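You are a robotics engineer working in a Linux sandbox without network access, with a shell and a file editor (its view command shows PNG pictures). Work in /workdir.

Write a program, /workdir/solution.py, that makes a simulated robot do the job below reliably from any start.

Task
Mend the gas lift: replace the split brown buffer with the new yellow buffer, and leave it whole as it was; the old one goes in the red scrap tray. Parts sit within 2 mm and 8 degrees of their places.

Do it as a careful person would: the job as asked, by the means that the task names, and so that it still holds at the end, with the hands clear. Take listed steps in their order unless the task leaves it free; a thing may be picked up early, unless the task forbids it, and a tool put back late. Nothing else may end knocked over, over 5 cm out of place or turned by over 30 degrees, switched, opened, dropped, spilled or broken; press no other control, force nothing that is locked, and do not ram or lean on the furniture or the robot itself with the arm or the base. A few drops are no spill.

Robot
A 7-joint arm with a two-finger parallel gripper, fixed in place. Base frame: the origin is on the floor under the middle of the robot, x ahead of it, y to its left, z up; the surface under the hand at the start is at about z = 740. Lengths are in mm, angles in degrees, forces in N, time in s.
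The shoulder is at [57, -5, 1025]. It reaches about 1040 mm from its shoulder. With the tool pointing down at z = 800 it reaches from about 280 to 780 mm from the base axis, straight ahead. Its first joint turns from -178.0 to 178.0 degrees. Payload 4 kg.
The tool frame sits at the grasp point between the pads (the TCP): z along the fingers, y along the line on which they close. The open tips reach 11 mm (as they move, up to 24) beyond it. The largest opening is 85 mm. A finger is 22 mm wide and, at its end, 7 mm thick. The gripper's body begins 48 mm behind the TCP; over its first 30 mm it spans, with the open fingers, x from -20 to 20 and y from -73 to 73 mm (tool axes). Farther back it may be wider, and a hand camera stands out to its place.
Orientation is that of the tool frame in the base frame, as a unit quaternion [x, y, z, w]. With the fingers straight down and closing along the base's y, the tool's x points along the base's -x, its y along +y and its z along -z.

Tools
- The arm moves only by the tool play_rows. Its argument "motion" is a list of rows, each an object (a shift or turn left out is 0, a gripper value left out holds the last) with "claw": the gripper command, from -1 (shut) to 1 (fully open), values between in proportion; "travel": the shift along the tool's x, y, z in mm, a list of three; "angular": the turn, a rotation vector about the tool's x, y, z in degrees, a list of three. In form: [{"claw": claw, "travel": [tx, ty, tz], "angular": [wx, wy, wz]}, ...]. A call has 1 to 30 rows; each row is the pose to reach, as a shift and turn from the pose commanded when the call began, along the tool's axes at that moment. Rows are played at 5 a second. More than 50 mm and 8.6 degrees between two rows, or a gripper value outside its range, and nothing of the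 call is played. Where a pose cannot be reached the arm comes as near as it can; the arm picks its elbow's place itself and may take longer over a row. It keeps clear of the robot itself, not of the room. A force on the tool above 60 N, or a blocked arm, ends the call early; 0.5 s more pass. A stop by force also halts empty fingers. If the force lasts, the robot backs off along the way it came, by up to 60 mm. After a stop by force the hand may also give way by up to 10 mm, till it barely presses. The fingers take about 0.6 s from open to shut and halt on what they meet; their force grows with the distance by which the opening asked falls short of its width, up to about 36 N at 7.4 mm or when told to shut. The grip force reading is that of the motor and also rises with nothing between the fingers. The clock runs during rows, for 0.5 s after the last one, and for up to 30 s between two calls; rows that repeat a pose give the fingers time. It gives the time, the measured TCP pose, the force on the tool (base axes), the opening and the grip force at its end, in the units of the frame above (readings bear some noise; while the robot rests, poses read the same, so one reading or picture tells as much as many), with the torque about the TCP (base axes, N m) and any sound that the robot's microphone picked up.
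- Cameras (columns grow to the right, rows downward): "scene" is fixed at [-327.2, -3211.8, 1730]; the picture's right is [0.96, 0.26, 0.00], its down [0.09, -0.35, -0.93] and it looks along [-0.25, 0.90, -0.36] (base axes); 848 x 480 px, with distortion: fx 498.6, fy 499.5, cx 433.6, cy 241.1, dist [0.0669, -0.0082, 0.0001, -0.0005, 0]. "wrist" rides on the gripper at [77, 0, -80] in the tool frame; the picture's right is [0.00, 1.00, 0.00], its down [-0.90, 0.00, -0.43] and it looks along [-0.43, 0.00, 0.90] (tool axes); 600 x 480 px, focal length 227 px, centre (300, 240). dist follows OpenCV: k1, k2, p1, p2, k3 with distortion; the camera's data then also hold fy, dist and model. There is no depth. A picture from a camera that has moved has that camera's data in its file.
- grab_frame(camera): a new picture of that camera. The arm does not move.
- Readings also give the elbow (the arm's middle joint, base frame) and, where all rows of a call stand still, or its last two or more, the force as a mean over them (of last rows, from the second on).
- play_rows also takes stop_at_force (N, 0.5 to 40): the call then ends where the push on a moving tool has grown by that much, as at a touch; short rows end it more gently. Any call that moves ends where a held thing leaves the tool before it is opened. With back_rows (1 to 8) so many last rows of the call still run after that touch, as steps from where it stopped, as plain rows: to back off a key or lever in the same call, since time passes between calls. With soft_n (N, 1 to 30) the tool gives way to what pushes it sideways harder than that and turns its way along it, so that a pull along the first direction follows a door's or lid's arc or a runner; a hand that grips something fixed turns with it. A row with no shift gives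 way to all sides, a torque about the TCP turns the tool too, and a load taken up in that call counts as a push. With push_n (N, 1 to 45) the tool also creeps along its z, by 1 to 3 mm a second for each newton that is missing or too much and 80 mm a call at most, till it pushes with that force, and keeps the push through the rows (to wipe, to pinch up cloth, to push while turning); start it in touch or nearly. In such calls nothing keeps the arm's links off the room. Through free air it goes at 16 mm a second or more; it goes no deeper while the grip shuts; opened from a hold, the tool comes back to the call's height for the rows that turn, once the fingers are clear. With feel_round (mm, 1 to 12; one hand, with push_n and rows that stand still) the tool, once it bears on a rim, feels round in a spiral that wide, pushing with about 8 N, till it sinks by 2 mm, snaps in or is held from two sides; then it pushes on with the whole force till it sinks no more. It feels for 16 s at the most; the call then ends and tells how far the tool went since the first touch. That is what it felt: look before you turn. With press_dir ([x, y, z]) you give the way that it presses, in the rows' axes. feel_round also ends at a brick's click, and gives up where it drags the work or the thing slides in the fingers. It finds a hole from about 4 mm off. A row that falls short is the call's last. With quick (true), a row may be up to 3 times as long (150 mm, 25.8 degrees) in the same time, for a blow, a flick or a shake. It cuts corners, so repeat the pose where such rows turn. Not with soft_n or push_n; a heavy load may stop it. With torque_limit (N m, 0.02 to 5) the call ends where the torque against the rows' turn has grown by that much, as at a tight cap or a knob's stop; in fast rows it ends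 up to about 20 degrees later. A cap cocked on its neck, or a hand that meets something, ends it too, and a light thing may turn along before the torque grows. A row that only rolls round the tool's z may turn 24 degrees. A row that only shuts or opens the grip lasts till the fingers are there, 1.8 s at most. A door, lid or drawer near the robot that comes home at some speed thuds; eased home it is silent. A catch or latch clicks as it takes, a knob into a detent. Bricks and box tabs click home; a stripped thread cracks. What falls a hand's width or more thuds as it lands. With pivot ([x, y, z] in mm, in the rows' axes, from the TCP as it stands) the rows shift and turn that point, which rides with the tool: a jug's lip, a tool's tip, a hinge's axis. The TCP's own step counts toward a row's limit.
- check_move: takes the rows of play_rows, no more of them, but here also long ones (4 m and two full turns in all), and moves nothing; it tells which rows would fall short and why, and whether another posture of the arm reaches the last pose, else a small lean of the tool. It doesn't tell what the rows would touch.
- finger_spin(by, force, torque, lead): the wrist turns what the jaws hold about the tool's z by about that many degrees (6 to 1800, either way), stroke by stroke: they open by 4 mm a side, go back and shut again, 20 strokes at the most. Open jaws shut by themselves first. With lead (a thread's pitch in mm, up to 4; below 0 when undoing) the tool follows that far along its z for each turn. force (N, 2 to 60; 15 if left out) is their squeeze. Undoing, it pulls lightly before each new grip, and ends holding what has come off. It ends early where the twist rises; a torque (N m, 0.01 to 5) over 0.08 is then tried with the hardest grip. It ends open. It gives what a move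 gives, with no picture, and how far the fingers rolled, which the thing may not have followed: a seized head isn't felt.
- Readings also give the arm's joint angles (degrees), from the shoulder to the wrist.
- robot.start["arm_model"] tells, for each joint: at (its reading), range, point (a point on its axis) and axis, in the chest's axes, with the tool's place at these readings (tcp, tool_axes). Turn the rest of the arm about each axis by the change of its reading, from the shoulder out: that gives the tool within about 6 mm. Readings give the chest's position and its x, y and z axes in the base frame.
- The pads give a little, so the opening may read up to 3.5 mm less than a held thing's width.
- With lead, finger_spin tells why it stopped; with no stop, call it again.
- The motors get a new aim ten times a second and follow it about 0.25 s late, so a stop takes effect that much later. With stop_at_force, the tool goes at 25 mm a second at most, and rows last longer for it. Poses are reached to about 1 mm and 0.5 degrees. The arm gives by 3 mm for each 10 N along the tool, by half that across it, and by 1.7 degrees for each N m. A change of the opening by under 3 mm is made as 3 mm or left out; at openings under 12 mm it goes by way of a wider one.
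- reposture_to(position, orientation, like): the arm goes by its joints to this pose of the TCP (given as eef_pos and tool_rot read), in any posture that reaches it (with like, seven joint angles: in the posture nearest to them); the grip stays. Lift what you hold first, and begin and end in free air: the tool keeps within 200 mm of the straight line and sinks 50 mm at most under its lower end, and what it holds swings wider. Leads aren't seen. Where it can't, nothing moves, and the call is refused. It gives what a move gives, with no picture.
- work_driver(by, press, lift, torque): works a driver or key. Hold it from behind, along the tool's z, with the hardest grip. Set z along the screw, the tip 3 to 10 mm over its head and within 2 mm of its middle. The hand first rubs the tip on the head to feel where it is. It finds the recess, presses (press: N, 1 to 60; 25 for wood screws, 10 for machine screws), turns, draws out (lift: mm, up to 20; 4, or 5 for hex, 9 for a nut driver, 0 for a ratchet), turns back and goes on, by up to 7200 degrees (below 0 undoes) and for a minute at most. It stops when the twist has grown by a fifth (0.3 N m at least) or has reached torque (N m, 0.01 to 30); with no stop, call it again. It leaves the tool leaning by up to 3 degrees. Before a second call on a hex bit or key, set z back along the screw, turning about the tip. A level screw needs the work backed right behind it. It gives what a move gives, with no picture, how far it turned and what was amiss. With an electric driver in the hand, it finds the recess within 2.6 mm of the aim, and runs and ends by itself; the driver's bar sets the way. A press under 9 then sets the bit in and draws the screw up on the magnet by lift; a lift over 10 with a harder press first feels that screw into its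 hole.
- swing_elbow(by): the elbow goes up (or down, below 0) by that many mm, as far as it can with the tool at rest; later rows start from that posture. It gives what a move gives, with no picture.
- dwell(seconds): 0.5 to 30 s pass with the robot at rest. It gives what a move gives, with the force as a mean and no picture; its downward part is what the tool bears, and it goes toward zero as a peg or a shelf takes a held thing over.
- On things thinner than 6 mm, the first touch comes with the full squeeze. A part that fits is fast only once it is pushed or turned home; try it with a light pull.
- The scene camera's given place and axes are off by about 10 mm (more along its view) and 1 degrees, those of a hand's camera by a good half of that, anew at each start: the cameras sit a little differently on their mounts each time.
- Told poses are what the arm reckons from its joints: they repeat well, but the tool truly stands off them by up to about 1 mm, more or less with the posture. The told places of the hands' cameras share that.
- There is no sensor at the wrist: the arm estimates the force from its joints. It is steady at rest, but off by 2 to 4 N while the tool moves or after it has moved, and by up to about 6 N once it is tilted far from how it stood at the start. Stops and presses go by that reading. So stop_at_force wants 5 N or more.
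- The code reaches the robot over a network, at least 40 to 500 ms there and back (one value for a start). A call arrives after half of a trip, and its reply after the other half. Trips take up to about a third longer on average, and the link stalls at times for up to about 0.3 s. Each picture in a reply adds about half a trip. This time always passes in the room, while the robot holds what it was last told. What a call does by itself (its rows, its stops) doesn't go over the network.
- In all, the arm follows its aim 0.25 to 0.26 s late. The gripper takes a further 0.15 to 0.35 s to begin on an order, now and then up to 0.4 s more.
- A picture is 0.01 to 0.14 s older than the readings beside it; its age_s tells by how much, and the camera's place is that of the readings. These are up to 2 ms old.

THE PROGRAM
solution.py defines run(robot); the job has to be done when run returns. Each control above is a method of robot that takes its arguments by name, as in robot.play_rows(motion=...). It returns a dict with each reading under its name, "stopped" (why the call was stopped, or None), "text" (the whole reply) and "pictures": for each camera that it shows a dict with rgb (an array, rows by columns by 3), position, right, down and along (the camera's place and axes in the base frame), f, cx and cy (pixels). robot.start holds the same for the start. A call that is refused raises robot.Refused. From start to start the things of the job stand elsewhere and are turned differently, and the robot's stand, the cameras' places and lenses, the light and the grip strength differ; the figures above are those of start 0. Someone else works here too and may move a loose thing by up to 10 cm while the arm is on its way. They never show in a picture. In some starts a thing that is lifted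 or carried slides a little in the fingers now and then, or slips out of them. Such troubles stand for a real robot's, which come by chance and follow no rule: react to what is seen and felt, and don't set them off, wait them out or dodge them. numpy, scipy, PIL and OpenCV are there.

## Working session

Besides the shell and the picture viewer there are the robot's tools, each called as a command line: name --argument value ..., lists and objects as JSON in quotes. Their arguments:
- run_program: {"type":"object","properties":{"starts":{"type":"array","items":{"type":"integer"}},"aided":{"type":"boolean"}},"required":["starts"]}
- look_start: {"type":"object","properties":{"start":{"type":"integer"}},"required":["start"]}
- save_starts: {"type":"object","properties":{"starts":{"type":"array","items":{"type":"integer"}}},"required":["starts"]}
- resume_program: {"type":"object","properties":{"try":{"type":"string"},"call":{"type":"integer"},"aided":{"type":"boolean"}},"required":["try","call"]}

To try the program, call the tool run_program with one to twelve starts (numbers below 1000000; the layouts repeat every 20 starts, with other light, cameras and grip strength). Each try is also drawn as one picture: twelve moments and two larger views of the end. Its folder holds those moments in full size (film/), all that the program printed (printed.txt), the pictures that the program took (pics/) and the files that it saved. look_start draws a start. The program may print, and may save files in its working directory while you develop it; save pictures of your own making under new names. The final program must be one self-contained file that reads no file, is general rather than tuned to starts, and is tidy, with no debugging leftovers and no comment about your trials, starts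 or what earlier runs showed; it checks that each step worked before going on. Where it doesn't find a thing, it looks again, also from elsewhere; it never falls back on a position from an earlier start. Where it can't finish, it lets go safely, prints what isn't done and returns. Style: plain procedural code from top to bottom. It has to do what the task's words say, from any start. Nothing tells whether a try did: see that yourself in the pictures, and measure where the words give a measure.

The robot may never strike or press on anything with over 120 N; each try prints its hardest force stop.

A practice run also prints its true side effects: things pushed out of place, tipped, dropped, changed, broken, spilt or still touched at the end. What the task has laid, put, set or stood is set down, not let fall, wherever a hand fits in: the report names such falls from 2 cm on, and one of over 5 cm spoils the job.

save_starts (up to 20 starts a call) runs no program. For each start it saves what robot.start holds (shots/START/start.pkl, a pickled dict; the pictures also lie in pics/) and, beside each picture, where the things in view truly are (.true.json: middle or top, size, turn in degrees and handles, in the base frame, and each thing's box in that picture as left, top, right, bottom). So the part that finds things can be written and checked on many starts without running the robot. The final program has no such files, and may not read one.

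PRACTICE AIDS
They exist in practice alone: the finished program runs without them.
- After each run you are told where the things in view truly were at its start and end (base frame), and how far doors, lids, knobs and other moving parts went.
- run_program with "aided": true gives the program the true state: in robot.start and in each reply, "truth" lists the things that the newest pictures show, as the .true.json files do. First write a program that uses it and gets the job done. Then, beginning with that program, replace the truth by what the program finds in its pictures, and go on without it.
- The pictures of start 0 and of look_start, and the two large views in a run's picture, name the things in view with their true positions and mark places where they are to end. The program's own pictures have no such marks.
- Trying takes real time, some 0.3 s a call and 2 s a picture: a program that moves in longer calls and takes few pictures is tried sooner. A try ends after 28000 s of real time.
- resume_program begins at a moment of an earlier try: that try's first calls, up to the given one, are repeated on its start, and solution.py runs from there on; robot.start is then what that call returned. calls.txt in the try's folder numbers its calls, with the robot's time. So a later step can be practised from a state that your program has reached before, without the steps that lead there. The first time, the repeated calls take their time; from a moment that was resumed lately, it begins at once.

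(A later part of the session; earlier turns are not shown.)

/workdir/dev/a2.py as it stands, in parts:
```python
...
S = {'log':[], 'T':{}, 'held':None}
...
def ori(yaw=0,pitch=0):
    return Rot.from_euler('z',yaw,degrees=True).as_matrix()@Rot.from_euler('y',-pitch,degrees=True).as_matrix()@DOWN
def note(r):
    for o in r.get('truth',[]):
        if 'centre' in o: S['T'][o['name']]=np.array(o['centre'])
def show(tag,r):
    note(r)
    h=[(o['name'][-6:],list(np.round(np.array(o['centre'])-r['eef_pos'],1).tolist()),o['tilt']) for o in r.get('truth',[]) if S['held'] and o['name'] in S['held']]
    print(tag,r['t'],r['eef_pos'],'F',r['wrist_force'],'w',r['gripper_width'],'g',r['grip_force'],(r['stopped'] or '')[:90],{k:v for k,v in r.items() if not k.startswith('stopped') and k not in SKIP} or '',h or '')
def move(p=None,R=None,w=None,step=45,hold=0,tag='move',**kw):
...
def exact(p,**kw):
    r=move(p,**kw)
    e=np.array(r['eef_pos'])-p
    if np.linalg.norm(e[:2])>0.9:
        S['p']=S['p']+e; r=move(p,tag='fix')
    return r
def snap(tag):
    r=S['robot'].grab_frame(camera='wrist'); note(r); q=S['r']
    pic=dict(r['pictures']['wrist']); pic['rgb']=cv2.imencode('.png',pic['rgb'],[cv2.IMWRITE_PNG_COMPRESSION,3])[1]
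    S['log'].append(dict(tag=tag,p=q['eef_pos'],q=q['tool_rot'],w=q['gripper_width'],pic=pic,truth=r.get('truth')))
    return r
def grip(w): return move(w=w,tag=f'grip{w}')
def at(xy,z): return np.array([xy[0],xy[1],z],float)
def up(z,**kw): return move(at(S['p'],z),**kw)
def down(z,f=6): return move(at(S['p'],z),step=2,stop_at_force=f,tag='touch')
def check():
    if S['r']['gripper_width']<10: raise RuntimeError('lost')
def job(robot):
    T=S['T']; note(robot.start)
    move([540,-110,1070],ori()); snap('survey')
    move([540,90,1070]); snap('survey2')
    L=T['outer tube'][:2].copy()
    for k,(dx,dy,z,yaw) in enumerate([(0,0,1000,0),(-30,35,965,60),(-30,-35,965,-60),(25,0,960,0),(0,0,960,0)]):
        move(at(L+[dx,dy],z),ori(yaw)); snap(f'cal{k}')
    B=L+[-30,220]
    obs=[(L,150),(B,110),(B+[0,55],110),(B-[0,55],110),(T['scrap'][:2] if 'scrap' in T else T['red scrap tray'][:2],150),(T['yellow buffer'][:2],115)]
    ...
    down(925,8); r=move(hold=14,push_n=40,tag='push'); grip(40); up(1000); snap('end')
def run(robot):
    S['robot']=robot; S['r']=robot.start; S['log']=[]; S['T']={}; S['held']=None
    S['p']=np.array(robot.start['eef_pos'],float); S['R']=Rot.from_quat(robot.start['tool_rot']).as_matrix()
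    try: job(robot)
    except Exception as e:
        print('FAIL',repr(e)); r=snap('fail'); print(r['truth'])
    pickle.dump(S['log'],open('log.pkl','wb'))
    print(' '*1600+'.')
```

run_program --starts '[0,1,2,3,4,5,6,8]' --aided true

```text
start 0: the program ran to its end; ended at 224 s after 176 calls; force stops 0; side effects: none; picture: runs/013_start0/film.png
truly, at the start (base frame, mm): yellow buffer middle [665.0, -78.0, 751.0], turned 49.0 degrees; outer tube middle [556.0, 50.0, 852.0], turned -90.0 degrees; retaining cap middle [556.0, 50.0, 920.0], turned -90.0 degrees; scrap top [647.0, -199.0, 744.0], turned 33.0 degrees; red scrap tray middle [647.0, -199.0, 757.0], turned 33.0 degrees
truly, at the end (base frame, mm): outer tube middle [556.0, 51.0, 852.0], turned -85.0 degrees; retaining cap middle [556.0, 50.0, 920.0], turned -90.0 degrees; split brown buffer middle [648.0, -198.0, 755.0], turned -90.0 degrees; scrap top [647.0, -199.0, 744.0], turned 33.0 degrees; parking board middle [526.0, 271.0, 759.0], turned -90.0 degrees; red scrap tray middle [647.0, -199.0, 757.0], turned 33.0 degrees; leaflet middle [773.0, 391.0, 873.0], turned -77.0 degrees
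 -0.7, 1.8] w 18.9 g 35.9   [('ng cap', [-0.2, 1.1, -18.3], 0)]
move 210.5 [480.7, -79.6, 960.0] F [-1.9, 0.0, -0.1] w 18.9 g 36.0   [('ng cap', [-0.7, 0.6, -18.0], 0)]
move 212.7 [555.7, 49.0, 959.8] F [-1.6, -1.5, 0.7] w 18.9 g 35.7   [('ng cap', [-0.7, 0.0, -17.8], 0)]
fix 214.2 [556.1, 51.0, 959.7] F [-1.4, -1.1, 0.2] w 18.9 g 35.0   [('ng cap', [-0.1, 1.0, -17.7], 0)]
touch 217.7 [556.2, 49.8, 939.1] F [0.2, -0.7, 2.5] w 18.9 g 36.4 stopped in row 14: the force on the tool changed by as much as was asked; the commanded po  [('ng cap', [-0.2, 0.2, -18.1], 0)]
push 221.3 [556.6, 49.0, 935.8] F [-7.7, 0.4, 41.0] w 18.9 g 35.6  {'heard': 'snap'} [('ng cap', [-0.6, 1.0, -15.8], 0)]
grip40 223.3 [556.5, 49.1, 935.7] F [-0.5, 0.2, 1.1] w 39.9 g 0.1   [('ng cap', [-0.5, 0.9, -15.7], 0)]
move 224.3 [555.4, 50.1, 979.8] F [-1.8, -0.5, 0.5] w 39.9 g 0.0   [('ng cap', [0.6, -0.1, -59.8], 0)]
                                                                                                                                                                                                                                                                                                                                                                                                                                                                                                                                                                                                                                                                                                                                                                                                                                                                                                                                                                                                                                                                                                                                                                                                                                                                                                                                                                                                                                                                                                                                                              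                                                                                                  .

start 1: the program ran to its end; ended at 249 s after 157 calls; force stops 0; side effects: none; picture: runs/013_start1/film.png
truly, at the start (base frame, mm): yellow buffer middle [604.0, 15.0, 751.0], turned 170.0 degrees; outer tube middle [556.0, 150.0, 852.0], turned -90.0 degrees; retaining cap middle [556.0, 150.0, 920.0], turned -90.0 degrees; scrap top [595.0, -125.0, 744.0], turned -60.0 degrees
truly, at the end (base frame, mm): yellow buffer middle [556.0, 150.0, 861.0], turned 169.0 degrees; bearing washer middle [556.0, 150.0, 908.0], turned -91.0 degrees; outer tube middle [411.0, 373.0, 800.0], turned -85.0 degrees; retaining cap middle [480.0, 21.0, 747.0], turned -90.0 degrees; split brown buffer middle [595.0, -125.0, 755.0], turned -91.0 degrees; scrap top [595.0, -125.0, 744.0], turned -60.0 degrees; leaflet middle [782.0, 301.0, 873.0], turned -94.0 degrees; parking board middle [525.0, 370.0, 759.0], turned -90.0 degrees; red scrap tray middle [595.0, -125.0, 757.0], turned -60.0 degrees
], 'size': [50.0, 50.0, 120.0], 'yaw': -85.0, 'tilt': 0, 'foot_top_z': [740.0, 860.0]}, {'name': 'retaining cap', 'centre': [480.0, 21.0, 747.0], 'size': [19.0, 19.0, 14.0], 'yaw': -90.0, 'tilt': 0, 'foot_top_z': [740.0, 754.0]}, {'name': 'split brown buffer', 'centre': [595.0, -125.0, 755.0], 'size': [24.0, 24.0, 22.0], 'yaw': -91.0, 'tilt': 0, 'foot_top_z': [744.0, 766.0]}, {'name': 'scrap', 'top': [595.0, -125.0, 744.0], 'size': [124.0, 94.0], 'yaw': -60.0}, {'name': 'leaflet', 'centre': [782.0, 301.0, 873.0], 'size': [420.0, 193.0, 265.0], 'yaw': -94.0, 'tilt': 0, 'foot_top_z': [740.0, 1005.0]}, {'name': 'parking board', 'centre': [525.0, 370.0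, 759.0], 'size': [170.0, 56.0, 38.0], 'yaw': -90.0, 'tilt': 0, 'foot_top_z': [740.0, 778.0]}, {'name': 'red scrap tray', 'centre': [595.0, -125.0, 757.0], 'size': [130.0, 100.0, 35.0], 'yaw': -60.0, 'tilt': 0, 'foot_top_z': [740.0, 775.0]}]
                                                                                                                                                                                                                                                                                                                                                                                                                                                                                                                                                                                                                                                                                                                                                                                                                                                                                                                                                                                                                                                                                                                                                                                                                                                                                                                                                                                                                                                                                                                                                                                                                                                                .

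start 2: the program ran to its end; ended at 226 s after 172 calls; force stops 0; side effects: none; picture: runs/013_start2/film.png
truly, at the start (base frame, mm): yellow buffer middle [546.0, -99.0, 751.0], turned 130.0 degrees; outer tube middle [606.0, 50.0, 852.0], turned -90.0 degrees; retaining cap middle [606.0, 50.0, 920.0], turned -90.0 degrees; scrap top [697.0, -83.0, 744.0], turned -78.0 degrees
truly, at the end (base frame, mm): outer tube middle [607.0, 50.0, 852.0], turned -90.0 degrees; retaining cap middle [606.0, 50.0, 920.0], turned -90.0 degrees; split brown buffer middle [697.0, -82.0, 755.0], turned -90.0 degrees; scrap top [697.0, -83.0, 744.0], turned -78.0 degrees; red scrap tray middle [697.0, -83.0, 757.0], turned -78.0 degrees; parking board middle [576.0, 270.0, 759.0], turned -90.0 degrees; leaflet middle [857.0, 236.0, 873.0], turned -106.0 degrees
 -1.1, -0.6] w 40.5 g 0.1   [('ng cap', [-0.6, 0.0, -18.0], 0)]
grip0 211.7 [461.6, 12.1, 765.4] F [1.2, -1.0, -0.5] w 18.8 g 28.5   [('ng cap', [-0.6, 0.9, -18.4], 0)]
move 213.3 [461.2, 12.1, 960.2] F [2.5, -1.9, -0.9] w 18.8 g 28.6   [('ng cap', [-1.2, 0.9, -19.2], 0)]
move 214.7 [606.8, 49.9, 958.6] F [0.3, 1.1, -0.4] w 18.8 g 28.7   [('ng cap', [-0.8, 0.1, -18.6], 0)]
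touch 218.6 [606.7, 49.8, 939.3] F [2.1, 0.5, -0.5] w 18.8 g 29.1 stopped in row 14: the force on the tool changed by as much as was asked; the commanded po  [('ng cap', [-0.7, 0.2, -18.3], 0)]
push 222.2 [607.1, 49.3, 935.0] F [-2.5, 1.9, 40.8] w 18.8 g 28.6  {'heard': 'snap'} [('ng cap', [-1.1, 0.7, -15.0], 0)]
grip40 224.4 [607.1, 49.3, 935.0] F [1.5, 0.5, -1.2] w 40.1 g 0.0   [('ng cap', [-1.1, 0.7, -15.0], 0)]
move 225.5 [607.3, 49.9, 975.1] F [1.2, -0.2, -0.5] w 40.1 g 0.0   [('ng cap', [-1.3, 0.1, -55.1], 0)]
                                                                                                                                                                                                                                                                                                                                                                                                                                                                                                                                                                                                                                                                                                                                                                                                                                                                                                                                                                                                                                                                                                                                                                                                                                                                                                                                                                                                                                                                                                                                                                                                                                                                .

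start 3: the program ran to its end; ended at 181 s after 124 calls; force stops 0; side effects: none; picture: runs/013_start3/film.png
truly, at the start (base frame, mm): outer tube middle [606.0, 150.0, 852.0], turned -90.0 degrees; scrap top [726.0, 6.0, 744.0], turned -80.0 degrees
truly, at the end (base frame, mm): yellow buffer middle [688.0, 191.0, 751.0], turned 122.0 degrees; ball cage middle [578.0, 314.0, 758.0], turned -84.0 degrees; bearing washer middle [575.0, 295.0, 767.0], turned -93.0 degrees; outer tube middle [460.0, 370.0, 800.0], turned -90.0 degrees; retaining cap middle [531.0, 20.0, 747.0], turned -90.0 degrees; split brown buffer middle [724.0, 71.0, 755.0], turned -109.0 degrees; scrap top [709.0, 25.0, 744.0], turned -104.0 degrees; red scrap tray middle [709.0, 25.0, 757.0], turned -104.0 degrees; parking board middle [575.0, 351.0, 759.0], turned -90.0 degrees; leaflet middle [818.0, 492.0, 873.0], turned -95.0 degrees
0.0], 'size': [50.0, 50.0, 120.0], 'yaw': -90.0, 'tilt': 0, 'foot_top_z': [740.0, 860.0]}, {'name': 'retaining cap', 'centre': [531.0, 20.0, 747.0], 'size': [19.0, 19.0, 14.0], 'yaw': -90.0, 'tilt': 0, 'foot_top_z': [740.0, 754.0]}, {'name': 'split brown buffer', 'centre': [724.0, 71.0, 755.0], 'size': [24.0, 24.0, 22.0], 'yaw': -109.0, 'tilt': 0, 'foot_top_z': [744.0, 766.0]}, {'name': 'scrap', 'top': [709.0, 25.0, 744.0], 'size': [124.0, 94.0], 'yaw': -104.0}, {'name': 'red scrap tray', 'centre': [709.0, 25.0, 757.0], 'size': [130.0, 100.0, 35.0], 'yaw': -104.0, 'tilt': 0, 'foot_top_z': [740.0, 775.0]}, {'name': 'parking board', 'centre': [575.0, 351.0, 759.0], 'size': [170.0, 56.0, 38.0], 'yaw': -90.0, 'tilt': 0, 'foot_top_z': [740.0, 778.0]}, {'name': 'leaflet', 'centre': [818.0, 492.0, 873.0], 'size': [420.0, 193.0,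 265.0], 'yaw': -95.0, 'tilt': 0, 'foot_top_z': [740.0, 1005.0]}]
                                                                                                                                                                                                                                                                                                                                                                                                                                                                                                                                                                                                                                                                                                                                                                                                                                                                                                                                                                                                                                                                                                                                                                                                                                                                                                                                                                                                                                                                                                                                                                                                                                                                .

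start 4: the program ran to its end; ended at 208 s after 122 calls; force stops 0; side effects: none; picture: runs/013_start4/film.png
truly, at the start (base frame, mm): yellow buffer middle [683.0, -45.0, 751.0], turned -165.0 degrees; outer tube middle [706.0, 50.0, 852.0], turned -90.0 degrees; retaining cap middle [706.0, 50.0, 920.0], turned -90.0 degrees; scrap top [917.0, -81.0, 744.0], turned -75.0 degrees
truly, at the end (base frame, mm): yellow buffer middle [706.0, 49.0, 861.0], turned 119.0 degrees; bearing washer middle [667.0, 310.0, 767.0], turned -91.0 degrees; ball cage middle [667.0, 311.0, 770.0], turned -89.0 degrees; bearing washer middle [669.0, 254.0, 767.0], turned -75.0 degrees; outer tube middle [559.0, 270.0, 800.0], turned -92.0 degrees; retaining cap middle [561.0, 10.0, 747.0], turned -90.0 degrees; split brown buffer middle [926.0, -77.0, 755.0], turned -82.0 degrees; scrap top [918.0, -81.0, 744.0], turned -75.0 degrees; red scrap tray middle [918.0, -81.0, 757.0], turned -75.0 degrees; parking board middle [668.0, 309.0, 759.0], turned -89.0 degrees; leaflet middle [954.0, 358.0, 873.0], turned -86.0 degrees
0.0], 'size': [50.0, 50.0, 120.0], 'yaw': -92.0, 'tilt': 0, 'foot_top_z': [740.0, 860.0]}, {'name': 'retaining cap', 'centre': [561.0, 10.0, 747.0], 'size': [19.0, 19.0, 14.0], 'yaw': -90.0, 'tilt': 0, 'foot_top_z': [740.0, 754.0]}, {'name': 'split brown buffer', 'centre': [926.0, -77.0, 755.0], 'size': [24.0, 24.0, 22.0], 'yaw': -82.0, 'tilt': 0, 'foot_top_z': [744.0, 766.0]}, {'name': 'scrap', 'top': [918.0, -81.0, 744.0], 'size': [124.0, 94.0], 'yaw': -75.0}, {'name': 'red scrap tray', 'centre': [918.0, -81.0, 757.0], 'size': [130.0, 100.0, 35.0], 'yaw': -75.0, 'tilt': 0, 'foot_top_z': [740.0, 775.0]}, {'name': 'parking board',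 'centre': [668.0, 309.0, 759.0], 'size': [170.0, 56.0, 38.0], 'yaw': -89.0, 'tilt': 0, 'foot_top_z': [740.0, 778.0]}, {'name': 'leaflet', 'centre': [954.0, 358.0, 873.0], 'size': [420.0, 193.0, 265.0], 'yaw': -86.0, 'tilt': 0, 'foot_top_z': [740.0, 1005.0]}]
                                                                                                                                                                                                                                                                                                                                                                                                                                                                                                                                                                                                                                                                                                                                                                                                                                                                                                                                                                                                                                                                                                                                                                                                                                                                                                                                                                                                                                                                                                                                                                                                                                                                .

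start 5: the program ran to its end; ended at 231 s after 171 calls; force stops 0; side effects: none; picture: runs/013_start5/film.png
truly, at the start (base frame, mm): yellow buffer middle [546.0, 140.0, 751.0], turned -22.0 degrees; outer tube middle [656.0, 100.0, 852.0], turned -90.0 degrees; retaining cap middle [656.0, 100.0, 920.0], turned -90.0 degrees; scrap top [707.0, -37.0, 744.0], turned 10.0 degrees
truly, at the end (base frame, mm): outer tube middle [656.0, 100.0, 848.0], turned -90.0 degrees; retaining cap middle [656.0, 100.0, 920.0], turned -90.0 degrees; split brown buffer middle [707.0, -37.0, 755.0], turned -90.0 degrees; scrap top [707.0, -37.0, 744.0], turned 10.0 degrees; red scrap tray middle [707.0, -37.0, 757.0], turned 10.0 degrees; parking board middle [626.0, 320.0, 759.0], turned -90.0 degrees; leaflet middle [831.0, 369.0, 873.0], turned -106.0 degrees
.2, 0.5, -0.2] w 18.7 g 40.6   [('ng cap', [-0.1, 0.9, -19.2], 0)]
move 216.9 [552.0, -9.9, 958.7] F [-0.6, 0.0, 1.3] w 18.7 g 40.9   [('ng cap', [-1.0, 0.9, -18.7], 0)]
move 219.1 [656.9, 100.2, 959.8] F [-2.3, 1.3, -0.5] w 18.7 g 40.9   [('ng cap', [-0.9, 0.8, -18.8], 0)]
fix 219.9 [656.3, 99.5, 959.9] F [-1.6, 1.0, 0.5] w 18.7 g 40.7   [('ng cap', [-0.3, 0.5, -18.9], 0)]
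touch 223.6 [656.4, 99.5, 940.2] F [1.8, 0.3, 2.4] w 18.7 g 40.9 stopped in row 14: the force on the tool changed by as much as was asked; the commanded po  [('ng cap', [-0.4, 0.5, -19.2], 0)]
push 227.2 [656.9, 99.1, 931.3] F [-4.8, -3.9, 39.7] w 18.7 g 40.3  {'heard': 'snap'} [('ng cap', [-0.9, 0.9, -11.3], 0)]
grip40 229.3 [656.8, 99.1, 931.3] F [0.1, 1.5, 0.4] w 40.5 g 0.1   [('ng cap', [-0.8, 0.9, -11.3], 0)]
move 230.5 [655.5, 100.5, 973.4] F [0.1, 0.5, -1.1] w 40.5 g 0.0   [('ng cap', [0.5, -0.5, -53.4], 0)]
                                                                                                                                                                                                                                                                                                                                                                                                                                                                                                                                                                                                                                                                                                                                                                                                                                                                                                                                                                                                                                                                                                                                                                                                                                                                                                                                                                                                                                                                                                                                                                                                                                                                .

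start 6: the program ran to its end; ended at 196 s after 126 calls; force stops 1, the hardest at 60 N; side effects: none; picture: runs/013_start6/film.png
truly, at the start (base frame, mm): yellow buffer middle [664.0, 7.0, 751.0], turned 73.0 degrees; outer tube middle [656.0, 150.0, 852.0], turned -90.0 degrees; retaining cap middle [656.0, 150.0, 920.0], turned -90.0 degrees; scrap top [611.0, -151.0, 744.0], turned 15.0 degrees
truly, at the end (base frame, mm): yellow buffer middle [656.0, 150.0, 861.0], turned 74.0 degrees; bearing washer middle [643.0, 253.0, 741.0], turned -75.0 degrees; ball cage middle [644.0, 252.0, 744.0], turned -77.0 degrees; bearing washer middle [585.0, 246.0, 741.0], turned -86.0 degrees; outer tube middle [482.0, 322.0, 765.0], turned 86.0 degrees; retaining cap middle [510.0, 110.0, 747.0], turned -79.0 degrees; split brown buffer middle [612.0, -151.0, 755.0], turned -83.0 degrees; scrap top [611.0, -151.0, 744.0], turned 15.0 degrees; parking board middle [626.0, 370.0, 759.0], turned -90.0 degrees; red scrap tray middle [611.0, -151.0, 757.0], turned 15.0 degrees; leaflet middle [933.0, 398.0, 873.0], turned -83.0 degrees
0], 'size': [50.0, 50.0, 120.0], 'yaw': 86.0, 'tilt': 90, 'foot_top_z': [730.0, 800.0]}, {'name': 'retaining cap', 'centre': [510.0, 110.0, 747.0], 'size': [19.0, 19.0, 14.0], 'yaw': -79.0, 'tilt': 0, 'foot_top_z': [740.0, 754.0]}, {'name': 'split brown buffer', 'centre': [612.0, -151.0, 755.0], 'size': [24.0, 24.0, 22.0], 'yaw': -83.0, 'tilt': 0, 'foot_top_z': [744.0, 766.0]}, {'name': 'scrap', 'top': [611.0, -151.0, 744.0], 'size': [124.0, 94.0], 'yaw': 15.0}, {'name': 'parking board', 'centre': [626.0, 370.0, 759.0], 'size': [170.0, 56.0, 38.0], 'yaw': -90.0, 'tilt': 0, 'foot_top_z': [740.0, 778.0]}, {'name':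 'red scrap tray', 'centre': [611.0, -151.0, 757.0], 'size': [130.0, 100.0, 35.0], 'yaw': 15.0, 'tilt': 0, 'foot_top_z': [740.0, 775.0]}, {'name': 'leaflet', 'centre': [933.0, 398.0, 873.0], 'size': [420.0, 193.0, 265.0], 'yaw': -83.0, 'tilt': 0, 'foot_top_z': [740.0, 1005.0]}]
                                                                                                                                                                                                                                                                                                                                                                                                                                                                                                                                                                                                                                                                                                                                                                                                                                                                                                                                                                                                                                                                                                                                                                                                                                                                                                                                                                                                                                                                                                                                                                                                                                                                .

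start 8: the program ran to its end; ended at 202 s after 149 calls; force stops 0; side effects: none; picture: runs/013_start8/film.png
truly, at the start (base frame, mm): outer tube middle [556.0, 100.0, 852.0], turned -90.0 degrees; retaining cap middle [556.0, 100.0, 920.0], turned -90.0 degrees; scrap top [469.0, -98.0, 744.0], turned 112.0 degrees; parking board middle [526.0, 320.0, 759.0], turned -90.0 degrees
truly, at the end (base frame, mm): yellow buffer middle [556.0, 100.0, 861.0], turned 79.0 degrees; ball cage middle [674.0, 18.0, 742.0], turned -98.0 degrees; bearing washer middle [556.0, 100.0, 904.0], turned -90.0 degrees; outer tube middle [412.0, 320.0, 800.0], turned -90.0 degrees; retaining cap middle [411.0, 60.0, 747.0], turned -90.0 degrees; split brown buffer middle [470.0, -98.0, 755.0], turned -100.0 degrees; scrap top [469.0, -98.0, 744.0], turned 112.0 degrees; red scrap tray middle [469.0, -98.0, 757.0], turned 112.0 degrees; parking board middle [526.0, 320.0, 759.0], turned -90.0 degrees; leaflet middle [819.0, 368.0, 873.0], turned -73.0 degrees
.0], 'size': [50.0, 50.0, 120.0], 'yaw': -90.0, 'tilt': 0, 'foot_top_z': [740.0, 860.0]}, {'name': 'retaining cap', 'centre': [411.0, 60.0, 747.0], 'size': [19.0, 19.0, 14.0], 'yaw': -90.0, 'tilt': 0, 'foot_top_z': [740.0, 754.0]}, {'name': 'split brown buffer', 'centre': [470.0, -98.0, 755.0], 'size': [24.0, 24.0, 22.0], 'yaw': -100.0, 'tilt': 0, 'foot_top_z': [744.0, 766.0]}, {'name': 'scrap', 'top': [469.0, -98.0, 744.0], 'size': [124.0, 94.0], 'yaw': 112.0}, {'name': 'red scrap tray', 'centre': [469.0, -98.0, 757.0], 'size': [130.0, 100.0, 35.0], 'yaw': 112.0, 'tilt': 0, 'foot_top_z': [740.0, 775.0]}, {'name': 'parking board', 'centre': [526.0, 320.0, 759.0], 'size': [170.0, 56.0, 38.0],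 'yaw': -90.0, 'tilt': 0, 'foot_top_z': [740.0, 778.0]}, {'name': 'leaflet', 'centre': [819.0, 368.0, 873.0], 'size': [420.0, 193.0, 265.0], 'yaw': -73.0, 'tilt': 0, 'foot_top_z': [740.0, 1005.0]}]
                                                                                                                                                                                                                                                                                                                                                                                                                                                                                                                                                                                                                                                                                                                                                                                                                                                                                                                                                                                                                                                                                                                                                                                                                                                                                                                                                                                                                                                                                                                                                                                                                                                                .
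```

```bash
cd /workdir; cat > dev/anom.py <<'EOF'
import sys,re,ast
for d in sys.argv[1:]:
    print('#####',d); last=None; sec=''; pl=''; t0=None
    for l in open(d+'/printed.txt'):
        l=l.rstrip()
        if l.startswith('=='): sec=l; last=None; continue
        if l.startswith('FAIL'): print(sec,l); continue
        m=re.match(r'(\w+) ([\d.]+) (\[.*?\]) F (\[.*?\]) w ([\d.]+) g ([\d.]+) (.*)',l)
        if not m: continue
        tag,t,p,F,w,g,rest=m.groups(); h=re.search(r'\[\(.*\)\]',rest); h=ast.literal_eval(h.group()) if h else []
        h=[x for x in h if abs(x[1][0])<30 and abs(x[1][1])<30]
        why=[]
        if tag=='grip0' and sec=='== tube off' and t0 is None: t0=float(t)
        if 'thud' in rest: why.append('thud'+(f' +{float(t)-t0:.1f}' if sec=='== tube off' else ''))
        if 'left the tool' in rest: why.append('LEFT')
        if 'reach' in rest: why.append('REACH')
        if 'stopped' in rest and 'changed by' not in rest and 'left the' not in rest: why.append(rest[:80])
        if float(g)>10 and h:
            cur={x[0]:x for x in h}
            if last:
                for k in cur:
                    if k in last and (max(abs(a-b) for a,b in zip(cur[k][1],last[k][1]))>1.7 or abs(cur[k][2]-last[k][2])>2) and tag!='push' and not (sec=='== tube off' and k!='r tube'): why.append(f'slide {k} {last[k][1]}->{cur[k][1]} tilt {cur[k][2]}')
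            last=cur
        else: last=None
        if why: print(sec,tag,t,p,'w',w,why)
EOF
python3 dev/anom.py runs/013_start* | cut -c1-230
```

```text
##### runs/013_start0
 move 10.8 [524.9, 18.3, 965.1] w 85.2 ['REACH']
== tube off dwell 43.3 [555.9, 49.6, 1029.8] w 48.9 ['thud +3.8']
== tube off move 53.5 [526.8, 214.6, 900.6] w 48.9 ['slide r tube [-0.3, 0.9, -37.8]->[-0.8, 0.4, -41.6] tilt 0']
== tube off grip60 61.1 [525.1, 216.2, 855.0] w 60.3 ['thud +21.6']
##### runs/013_start1
 move 16.4 [525.4, 128.2, 964.8] w 85.2 ['REACH']
== cap off move 45.2 [523.0, 338.9, 969.6] w 85.2 ['REACH']
== tube off dwell 63.4 [555.5, 150.1, 1029.6] w 48.8 ['thud +6.6']
== tube off move 75.0 [525.0, 314.3, 899.5] w 48.8 ['slide r tube [0.0, -0.1, -37.8]->[0.0, -0.3, -41.5] tilt 0']
== tube off grip60 83.9 [527.1, 315.2, 855.5] w 60.4 ['thud +27.1']
== stack off move 110.1 [527.8, 341.7, 959.7] w 24.0 ['REACH', 'slide washer [0.0, -0.3, -17.4]->[-0.8, -26.7, -192.7] tilt 0']
== stack off move 111.6 [527.7, 341.4, 840.1] w 24.0 ['slide washer [-0.8, -26.7, -192.7]->[-0.7, -26.4, -73.1] tilt 0']
== stack off move 113.5 [524.3, 369.6, 805.7] w 24.0 ['slide washer [-0.7, -26.4, -73.1]->[0.7, 0.4, -17.7] tilt 1']
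== stack off fix 114.6 [524.4, 369.2, 805.7] w 24.0 ['REACH']
== stack off move 123.2 [522.9, 369.7, 842.8] w 40.0 ['REACH']
== stack on move 178.7 [528.7, 341.5, 959.3] w 40.4 ['REACH']
== stack on move 187.4 [524.3, 370.5, 796.7] w 24.0 ['REACH']
== stack on move 188.7 [522.6, 371.6, 826.9] w 24.0 ['REACH']
== washer on touch 221.1 [556.4, 149.7, 940.3] w 23.6 ['slide washer [1.4, -0.2, -16.8]->[1.6, 0.3, -16.3] tilt 5']
== tube on move 243.5 [410.6, 370.7, 982.9] w 38.8 ['LEFT']
== tube on FAIL RuntimeError('lost')
##### runs/013_start2
 move 11.4 [575.1, 22.8, 964.9] w 85.1 ['REACH']
== tube off dwell 47.0 [606.3, 50.2, 1030.1] w 48.8 ['thud +5.2']
== tube off grip60 62.0 [576.3, 215.8, 852.8] w 60.4 ['thud +20.2']
##### runs/013_start3
 move 15.4 [575.3, 131.8, 964.1] w 85.1 ['REACH']
== cap off move 41.1 [567.9, 314.3, 968.6] w 85.1 ['REACH']
== tube off grip60 74.8 [576.5, 315.6, 852.2] w 60.4 ['thud +24.0']
== stack off move 100.3 [582.5, 308.9, 960.5] w 23.9 ['REACH', 'slide washer [0.8, -1.0, -18.5]->[-6.5, 6.1, -193.5] tilt 0']
== stack off move 101.8 [582.8, 308.4, 840.0] w 23.9 ['slide washer [-6.5, 6.1, -193.5]->[-6.8, 6.6, -73.0] tilt 0']
== stack off move 103.6 [578.3, 341.7, 822.1] w 23.9 ['REACH', 'slide washer [-6.8, 6.6, -73.0]->[-2.3, -26.7, -55.1] tilt 0']
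== stack off fix 104.5 [578.1, 342.6, 822.0] w 23.9 ['REACH']
== stack off touch 109.9 [578.4, 342.9, 790.4] w 23.9 ['slide washer [-2.1, -27.6, -55.0]->[-2.4, -26.9, -20.4] tilt 23']
== stack off move 113.8 [576.7, 342.7, 835.4] w 40.1 ['REACH']
== new on move 141.9 [697.7, 30.7, 964.2] w 50.0 ['REACH']
== new on move 143.6 [695.3, 55.6, 941.2] w 50.0 ['REACH']
== new on fix 144.7 [692.8, 72.7, 926.0] w 50.0 ['REACH']
== new on move 146.2 [692.0, 81.8, 917.6] w 50.0 ['REACH']
== new on fix 147.3 [690.2, 90.7, 909.4] w 50.0 ['REACH']
== new on move 156.9 [690.3, 92.4, 916.9] w 32.9 ['REACH']
== stack on move 168.0 [580.0, 312.0, 959.4] w 40.9 ['REACH']
== stack on move 171.4 [577.0, 345.6, 799.7] w 40.9 ['REACH']
== stack on fix 172.3 [576.2, 347.3, 799.5] w 40.9 ['REACH']
== stack on move 176.2 [574.5, 349.4, 816.7] w 0.0 ['REACH']
== stack on FAIL RuntimeError('lost')
##### runs/013_start4
 move 15.8 [675.3, 35.5, 965.4] w 85.3 ['REACH']
== cap off move 45.8 [657.1, 234.2, 968.5] w 85.3 ['REACH']
== tube off dwell 65.2 [705.9, 50.3, 1030.4] w 48.9 ['thud +6.0']
== tube off grip60 86.5 [675.8, 215.0, 852.6] w 60.8 ['thud +27.3']
== tube off move 91.3 [675.3, 215.1, 889.3] w 48.9 ['slide r tube [-0.7, -0.2, -38.3]->[-0.3, -0.1, -40.3] tilt 0']
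== stack off move 115.3 [682.7, 207.6, 959.4] w 24.0 ['REACH', 'slide washer [0.4, -0.3, -19.1]->[-7.7, 7.4, -192.4] tilt 0']
== stack off move 116.8 [682.6, 207.3, 840.6] w 24.0 ['slide washer [-7.7, 7.4, -192.4]->[-7.6, 7.7, -73.6] tilt 0']
== stack off move 118.9 [676.1, 268.1, 807.1] w 24.0 ['REACH', 'slide washer [-7.6, 7.7, -73.6]->[-0.1, -0.1, -18.1] tilt 0']
== stack off move 129.3 [673.7, 271.1, 820.8] w 40.0 ['REACH']
== old off move 141.9 [695.9, -61.2, 964.9] w 24.0 ['slide buffer [0.2, -0.2, -20.6]->[12.1, 0.2, -16.9] tilt 32']
== old off touch 152.0 [905.1, -81.2, 776.4] w 24.0 ['slide buffer [11.2, 0.7, -17.2]->[11.9, 0.2, -17.4] tilt 28']
== stack on move 189.4 [685.3, 200.4, 959.2] w 40.0 ['REACH']
== stack on move 193.5 [677.3, 266.9, 795.9] w 43.5 ['REACH']
== stack on move 203.5 [672.5, 275.6, 780.8] w 33.5 ['LEFT', 'REACH']
== stack on move 204.7 [671.7, 275.8, 795.6] w 10.0 ['REACH']
== stack on FAIL RuntimeError('lost')
##### runs/013_start5
 move 8.8 [631.9, 127.7, 972.5] w 85.1 ['REACH']
== tube off dwell 44.5 [655.9, 100.3, 1029.8] w 48.8 ['thud +3.2']
== tube off grip60 62.0 [626.0, 264.4, 852.5] w 60.5 ['thud +20.7']
##### runs/013_start6
 move 11.5 [629.5, 179.2, 970.7] w 85.0 ['REACH']
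== cap off move 41.5 [577.7, 256.5, 970.5] w 85.0 ['REACH']
== tube off dwell 59.0 [655.9, 149.6, 1029.7] w 48.6 ['thud +5.3']
== tube off move 69.2 [643.3, 187.3, 1029.5] w 48.6 ['REACH']
== tube off move 70.3 [643.3, 193.2, 1022.2] w 48.6 ['REACH']
== tube off move 72.0 [641.9, 200.4, 1012.6] w 48.6 ['REACH']
== tube off fix 73.0 [641.6, 205.6, 1004.5] w 48.6 ['REACH']
== tube off move 97.5 [590.1, 271.0, 889.5] w 48.3 ['REACH', 'slide r tube [1.9, -0.5, -44.8]->[0.9, 0.0, -50.5] tilt 1']
== tube off move 99.4 [590.8, 269.4, 857.9] w 47.2 ['slide r tube [0.9, 0.0, -50.5]->[1.2, 0.6, -44.9] tilt 2']
== tube off move 103.9 [590.9, 269.5, 904.0] w 70.0 ['REACH']
== stack off move 113.7 [646.5, 222.1, 959.3] w 23.1 ['REACH']
== stack off move 117.0 [642.0, 251.5, 833.2] w 23.1 ['REACH']
== stack off fix 118.1 [642.4, 252.9, 833.0] w 23.1 ['REACH']
== stack off move 129.4 [642.8, 250.9, 846.8] w 40.2 ['REACH']
== stack on move 183.5 [647.2, 210.6, 959.6] w 40.2 ['REACH']
== stack on move 185.4 [645.6, 219.2, 830.1] w 40.2 ['stopped in row 4: the force on the tool passed its limit at 60 N (the readings a']
== stack on move 187.4 [643.4, 234.7, 824.7] w 40.2 ['REACH']
== stack on fix 188.5 [643.6, 234.5, 825.1] w 40.2 ['REACH']
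== stack on move 191.4 [642.4, 234.3, 808.9] w 0.0 ['slide washer [-0.6, 18.5, -84.1]->[0.6, 18.7, -67.9] tilt 0', 'slide l cage [0.4, 17.5, -81.1]->[1.6, 17.7, -64.9] tilt 0']
== stack on move 192.5 [643.0, 234.8, 838.1] w 0.0 ['REACH', 'slide washer [0.6, 18.7, -67.9]->[0.0, 18.2, -97.1] tilt 0', 'slide l cage [1.6, 17.7, -64.9]->[1.0, 17.2, -94.1] tilt 0']
== stack on FAIL RuntimeError('lost')
##### runs/013_start8
== tube off dwell 52.8 [556.4, 100.0, 1029.7] w 48.6 ['thud +4.9']
== tube off grip60 69.5 [526.4, 265.2, 852.7] w 60.5 ['thud +21.6']
== tube on move 199.7 [411.5, 319.2, 991.6] w 6.6 ['LEFT']
== tube on FAIL RuntimeError('lost')
```

```bash
cd /workdir; for s in 0 1 4 5 6; do grep -m3 reach runs/013_start$s/printed.txt | sed 's/F \[.*approached as far as the arm can//' | cut -c1-250; done; echo; grep -A12 '== tube on' runs/013_start8/printed.txt | cut -c1-200;  grep -A12 '== tube on' runs/013_start1/printed.txt | tail -6| cut -c1-200; python3 -c "
import pickle
for s in (1,):
    d=pickle.load(open(f'shots/{s}/start.pkl','rb')); print(d['arm_model'])"
```

```text
move 10.8 [524.9, 18.3, 965.1] ': 'row 15 (row 15: joint 6, 7 at its end (1 is at the shoulder); short by 3.0 mm and 6.0 degrees)'} 
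move 16.4 [525.4, 128.2, 964.8] ': 'row 13 (row 13: joint 6, 7 at its end (1 is at the shoulder); short by 3.0 mm and 6.0 degrees)'} 
move 45.2 [523.0, 338.9, 969.6] ': 'row 8 (row 8: joint 6, 7 at its end (1 is at the shoulder); short by 32.0 mm and 0.0 degrees)'} [('ng cap', [-43.0, -317.9, -222.6], 0)]
move 110.1 [527.8, 341.7, 959.7] ': 'row 5 (row 5: joint 6, 7 at its end (1 is at the shoulder); short by 29.0 mm and 0.0 degrees)'} [('washer', [0.2, 0.3, -17.7], 1), ('l cage', [0.2, 0.3, -14.7], 1), ('washer', [-0.8, -26.7, -192.7], 0)]
move 15.8 [675.3, 35.5, 965.4] ': 'row 11 (row 11: joint 6, 7 at its end (1 is at the shoulder); short by 2.0 mm and 4.0 degrees)'} 
move 45.8 [657.1, 234.2, 968.5] ': 'row 7 (row 7: joint 6, 7 at its end (1 is at the shoulder); short by 40.0 mm and 1.0 degrees)'} [('ng cap', [-96.1, -224.2, -221.5], 0)]
move 115.3 [682.7, 207.6, 959.4] ': 'row 4 (row 4: joint 7 at its end (1 is at the shoulder); short by 19.0 mm and 0.0 degrees)'} [('washer', [0.3, 0.4, -18.4], 0), ('l cage', [0.3, 0.4, -15.4], 0), ('washer', [-7.7, 7.4, -192.4], 0)]
move 8.8 [631.9, 127.7, 972.5] ': 'row 7 (row 7: joint 6, 7 at its end (1 is at the shoulder); short by 5.0 mm and 6.0 degrees)'} 
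move 11.5 [629.5, 179.2, 970.7] ': 'row 7 (row 7: joint 6, 7 at its end (1 is at the shoulder); short by 3.0 mm and 4.0 degrees)'} 
move 41.5 [577.7, 256.5, 970.5] ': 'row 5 (row 5: joint 1 at its end (1 is at the shoulder); short by 42.0 mm and 0.0 degrees)'} [('ng cap', [-67.7, -146.5, -223.5], 0)]
move 69.2 [643.3, 187.3, 1029.5] ': 'row 2 (row 2: joint 1 at its end (1 is at the shoulder); short by 24.0 mm and 0.0 degrees)'} [('washer', [-0.3, -0.3, 17.5], 0), ('r tube', [-0.3, -0.3, -38.5], 0)]

== tube on
move 193.0 [410.4, 319.3, 959.8] F [-1.7, 0.3, -0.4] w 85.0 g 0.0   [('r tube', [0.6, 0.7, -159.8], 0)]
move 194.0 [410.2, 318.8, 909.4] F [-3.2, 0.3, 0.9] w 85.0 g 0.0   [('r tube', [0.8, 1.2, -109.4], 0)]
move 195.1 [411.4, 319.2, 910.0] F [-3.1, 0.5, 0.3] w 85.0 g 0.0   [('r tube', [-0.4, 0.8, -110.0], 0)]
move 196.2 [410.2, 319.3, 837.6] F [-1.0, 0.7, 1.2] w 85.0 g 0.0   [('r tube', [0.8, 0.7, -37.6], 0)]
grip0 198.2 [411.2, 319.2, 838.0] F [-1.3, 0.5, 0.5] w 48.6 g 43.8   [('r tube', [0.8, -0.2, -38.0], 0)]
move 199.7 [411.5, 319.2, 991.6] F [-0.8, 0.0, -0.4] w 6.6 g 2.7 stopped in row 5: the held thing left the tool; the commanded pose is now the measured one  [('r tube', [-0.5, 0.8, -190.6], 1)]
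move 202.3 [555.4, 100.5, 1029.0] F [-0.8, 0.4, 1.6] w 0.0 g 32.5   [('r tube', [-143.4, 219.5, -229.0], 0)]
FAIL RuntimeError('lost')
[{'name': 'yellow buffer', 'centre': [556.0, 100.0, 861.0], 'size': [24.0, 24.0, 22.0], 'yaw': 79.0, 'tilt': 0, 'foot_top_z': [850.0, 872.0]}, {'name': 'ball cage', 'centre': [674.0, 18.0, 742.0], 'si
                                                                                                                                                                                                        
move 243.5 [410.6, 370.7, 982.9] F [0.6, 2.2, -0.8] w 38.8 g 0.0 stopped in row 4: the held thing left the tool; the commanded pose is now the measured one  [('r tube', [0.4, 2.3, -182.9], 0)]
move 246.3 [554.4, 151.3, 1031.8] F [-1.1, 0.0, -0.2] w 0.0 g 18.3   [('r tube', [-143.4, 221.7, -231.8], 0)]
fix 248.2 [556.8, 148.3, 1029.1] F [-1.7, -1.6, 0.2] w 0.0 g 18.7   [('r tube', [-145.8, 224.7, -229.1], 0)]
FAIL RuntimeError('lost')
[{'name': 'yellow buffer', 'centre': [556.0, 150.0, 861.0], 'size': [24.0, 24.0, 22.0], 'yaw': 169.0, 'tilt': 0, 'foot_top_z': [850.0, 872.0]}, {'name': 'bearing washer', 'centre': [556.0, 150.0, 908.
                                                                                                                                                                                                        
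{'at': [-10.66, 2.1, 30.58, 77.0, -1.09, 101.23, -139.05], 'range': [[-175.0, 175.0], [-126.0, 126.0], [-175.0, 175.0], [2.0, 145.0], [-175.0, 175.0], [-117.0, 117.0], [-175.0, 175.0]], 'point': [[60.0, 0.0, -128.4], [59.0, -5.3, 0.0], [65.4, -13.0, 210.2], [77.2, -9.6, 420.4], [235.6, -139.0, 460.7], [314.1, -207.0, 481.3], [314.2, -206.9, 313.8]], 'axis': [[0.0, 0.0, 1.0], [0.185, 0.9827, 0.0], [-0.0359, 0.0068, -0.9993], [0.6589, 0.752, -0.0186], [-0.7402, 0.6438, -0.1942], [0.6563, 0.7545, 0.0], [0.0004, -0.0003, 1.0]], 'slides': [False, False, False, False, False, False, False], 'tcp': [314.1, -206.8, 171.8], 'tool_axes': [[-1.0, 0.0011, 0.0004], [0.0011, 1.0, 0.0003], [-0.0004, 0.0003, -1.0]]}
```

```bash
cd /workdir; python3 - <<'EOF'
s=open('dev/a2.py').read()
i=s.index('def job(robot):'); j=s.index('def run(robot):')
job='''def lost(): return S['r']['gripper_width']<10 or S['r']['grip_force']<8 or 'left the tool' in (S['r']['stopped'] or '')
def go(p,**kw):
    move(p,**kw)
    if lost(): raise Lost()
class Lost(Exception): pass
def retry(name,fn):
    for k in range(4):
        try: return fn()
        except Lost:
            S['robot'].dwell(seconds=1); r=snap('lost'); print('LOST',name,[(o['name'],o['centre'],o['tilt']) for o in r['truth'] if o['name'] in S['held']])
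            grip(85); up(max(S['p'][2],960)); snap('lost2')
            if [o['tilt'] for o in r['truth'] if o['name']==name]!=[0]: raise RuntimeError('toppled')
def job(robot):
    T=S['T']; note(robot.start); R0=ori(-90)
    r=robot.reposture_to(position=[560,-60,1070],orientation=Rot.from_matrix(R0).as_quat().tolist(),like=[-7,30,0,65,0,85,97]); S['r']=r; S['p']=np.array(r['eef_pos']); S['R']=R0; show('repost',r)
    snap('survey'); move([560,120,1070]); snap('survey2'); move([540,280,1070]); snap('survey3')
    L=T['outer tube'][:2].copy()
    for k,(d,z,yaw) in enumerate([((0,30),1000,-90),((-20,0),965,-35),((20,0),965,-145),((0,0),965,-200),((-35,-25),965,-140),((30,-25),960,-90),((0,0),960,-90)]):
        move(at(L+d,z),ori(yaw)); snap(f'cal{k}')
    B=L+[-30,220]
    obs=[(L,150),(B,110),(B+[0,55],110),(B-[0,55],110),(T['scrap'][:2] if 'scrap' in T else T['red scrap tray'][:2],150),(T['yellow buffer'][:2],115)]
    def spot(ref):
        c=[np.array([x,y]) for x in range(330,int(L[0])+1,10) for y in range(-300,400,10) if all(np.hypot(x-o[0],y-o[1])>d for o,d in obs) and 360<np.hypot(x,y)<700]
        s=min(c,key=lambda s:np.linalg.norm(s-ref)); obs.append((s,135)); return s
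    PT=spot(B-[100,0]); PC=spot(L)
    print('spots',PT,PC)
    print('== cap off'); S['held']=['retaining cap']
    exact(at(L,939),w=40); grip(0); snap('cap_grip'); up(957,step=3); snap('cap_held')
    go(at(PC,957)); go(at(PC,775)); down(755); grip(40); up(810); snap('cap_parked'); up(970)
    move(at(B,970),w=85); up(830); snap('board_empty'); up(970)
    print('== tube off'); S['held']=['outer tube','ball cage','bearing washer']
    def f():
        move(at(L,970),w=85); snap('tube_top'); exact(at(L,888)); grip(0); snap('tube_grip'); go(at(L,898),step=2); show('dwell',robot.dwell(seconds=9)); go(at(L,1030),step=30)
    retry('outer tube',f)
    snap('tube_held'); B=T['parking board'][:2].copy()
    go(at(L+[-15,80],1030)); go(at(B-[0,85],1000)); go(at(B-[0,55],900)); snap('tube_over_board'); B=T['parking board'][:2].copy()
    exact(at(B-[0,55],884)); check(); down(835); r=grip(60); snap('tube_on_peg')
    def f():
        exact(at(T['outer tube'],S['p'][2])); up(T['outer tube'][2]+37); grip(0); go(at(S['p'],888),step=10); go(at(PT,888)); go(at(PT,850)); down(820)
    retry('outer tube',f); grip(70); up(960); snap('tube_parked')
    print('== stack off'); S['held']=['ball cage','bearing washer']
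    move(at(L,960),w=40); snap('stack'); exact(at(L,919)); grip(0); snap('stack_grip'); go(at(L,960),step=8); snap('stack_held')
    B=T['parking board'][:2].copy()
    go(at(B,950)); go(at(B,840)); snap('board'); B=T['parking board'][:2].copy(); exact(at(B,806)); check(); snap('stack_over_peg'); down(776); grip(40); up(820); snap('stack_parked'); up(950)
    print('== old off'); S['held']=['split brown buffer']
    move(at(L,960)); snap('old'); exact(at(L,882)); grip(0); go(at(L,965),step=10); snap('old_held')
    Y=T['red scrap tray'][:2] if 'red scrap tray' in T else T['scrap'][:2]; pitch=float(np.clip((np.hypot(*Y)-730)/6,0,35)); R=ori(-180,-pitch) if pitch or np.linalg.norm(Y-L)<200 else R0
    go(at(Y*min(1,700/np.hypot(*Y)),965),R=R); snap('tray'); Y=T['red scrap tray'][:2]; go(at(Y,830)-24*R[:,2]); snap('tray2'); Y=T['red scrap tray'][:2]; go(at(Y,766)-24*R[:,2]); down(765); grip(36); up(850); snap('old_in_tray')
    move(at(Y*min(1,700/np.hypot(*Y)),965),R0)
    print('== new on'); S['held']=['yellow buffer']
    def f():
        N=T['yellow buffer'][:2]; v=L-N; yaw=np.degrees(np.arctan2(v[1],v[0])) if np.linalg.norm(v)<190 else -90
        if yaw>-25: yaw=yaw-360 if yaw>40 else -30
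        move(at(N,965),ori((yaw-90)/2),w=50); move(R=ori(yaw)); snap('new'); N=T['yellow buffer'][:2]; exact(at(N,810)); snap('new2');  N=T['yellow buffer'][:2]; exact(at(N,810)); up(770); grip(0); snap('new_grip'); go(at(N,965))
        go(at(L,965),R=ori((yaw-90)/2)); exact(at(L,965),R=R0); check(); snap('new_held'); move(at(L,870),step=4,stop_at_force=10,tag='touch')
    retry('yellow buffer',f); grip(40); up(960); snap('new_on')
    for P,name in ((0,'stack'),(-55,'washer')):
        print('==',name,'on'); S['held']=['ball cage','bearing washer']
        move(at(T['parking board'][:2]+[0,P],950)); up(820); snap(name+'_parked2'); exact(at(T['parking board'][:2]+[0,P],784)); grip(0); go(at(S['p'],810),step=8); go(at(S['p'],950)); exact(at(L,960)); check(); snap(name+'_held2'); down(910); grip(40); up(960); snap(name+'_on')
    R=ori(-90,35); move(at(L,1000),R); move(at(L,902)-45*R[:,2]); snap('side'); move(at(L,1000)); move(R=R0)
    print('== tube on'); S['held']=['outer tube']
    def f():
        move(at(T['outer tube'],960),w=85); up(910); snap('tube_parked2'); exact(at(T['outer tube'],910)); up(837); grip(0); go(at(S['p'],1030)); go(at(L,1030)); exact(at(L,1030)); snap('tube_held2')
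        go(at(L,920),step=5,stop_at_force=10); down(880,10)
    retry('outer tube',f); grip(70); up(960); snap('tube_on')
    print('== cap on'); S['held']=['retaining cap']
    def f():
        move(at(PC,960),w=40); up(810); snap('cap_parked2'); exact(at(T['retaining cap'],800)); up(766); grip(0); go(at(S['p'],960)); go(at(L,960)); exact(at(L,960)); snap('cap_held2')
    retry('retaining cap',f)
    down(925,8); r=move(hold=14,push_n=40,tag='push'); grip(40); up(1000); snap('end')
    print('END',T['outer tube'],T['retaining cap'])
'''
s=s[:i]+job+s[j:]
s=s.replace("print(' '*1600+'.')","open('log.txt','w').write(OUT.getvalue())")
s=s.replace("DOWN = ","import io,builtins\nOUT=io.StringIO()\ndef print(*a): builtins.print(*a,file=OUT)\nDOWN = ",1)
s=s.replace("or '',h or '')","or '',h or '','J',r['joint angles'])")
s=s.replace("S['robot']=robot;","OUT.seek(0); OUT.truncate(); S['robot']=robot;")
s=s.replace("; print(r['truth'])","")
open('dev/a3.py','w').write(s)
a=open('dev/anom.py').read().replace('printed.txt','log.txt').replace("l.startswith('FAIL')","l.startswith(('FAIL','LOST','END'))").replace("abs(x[1][1])<30]","abs(x[1][1])<30 and x[1][2]>-60]")
open('dev/anom.py','w').write(a)
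EOF
cp dev/a3.py solution.py
```

```text
(no output)
```

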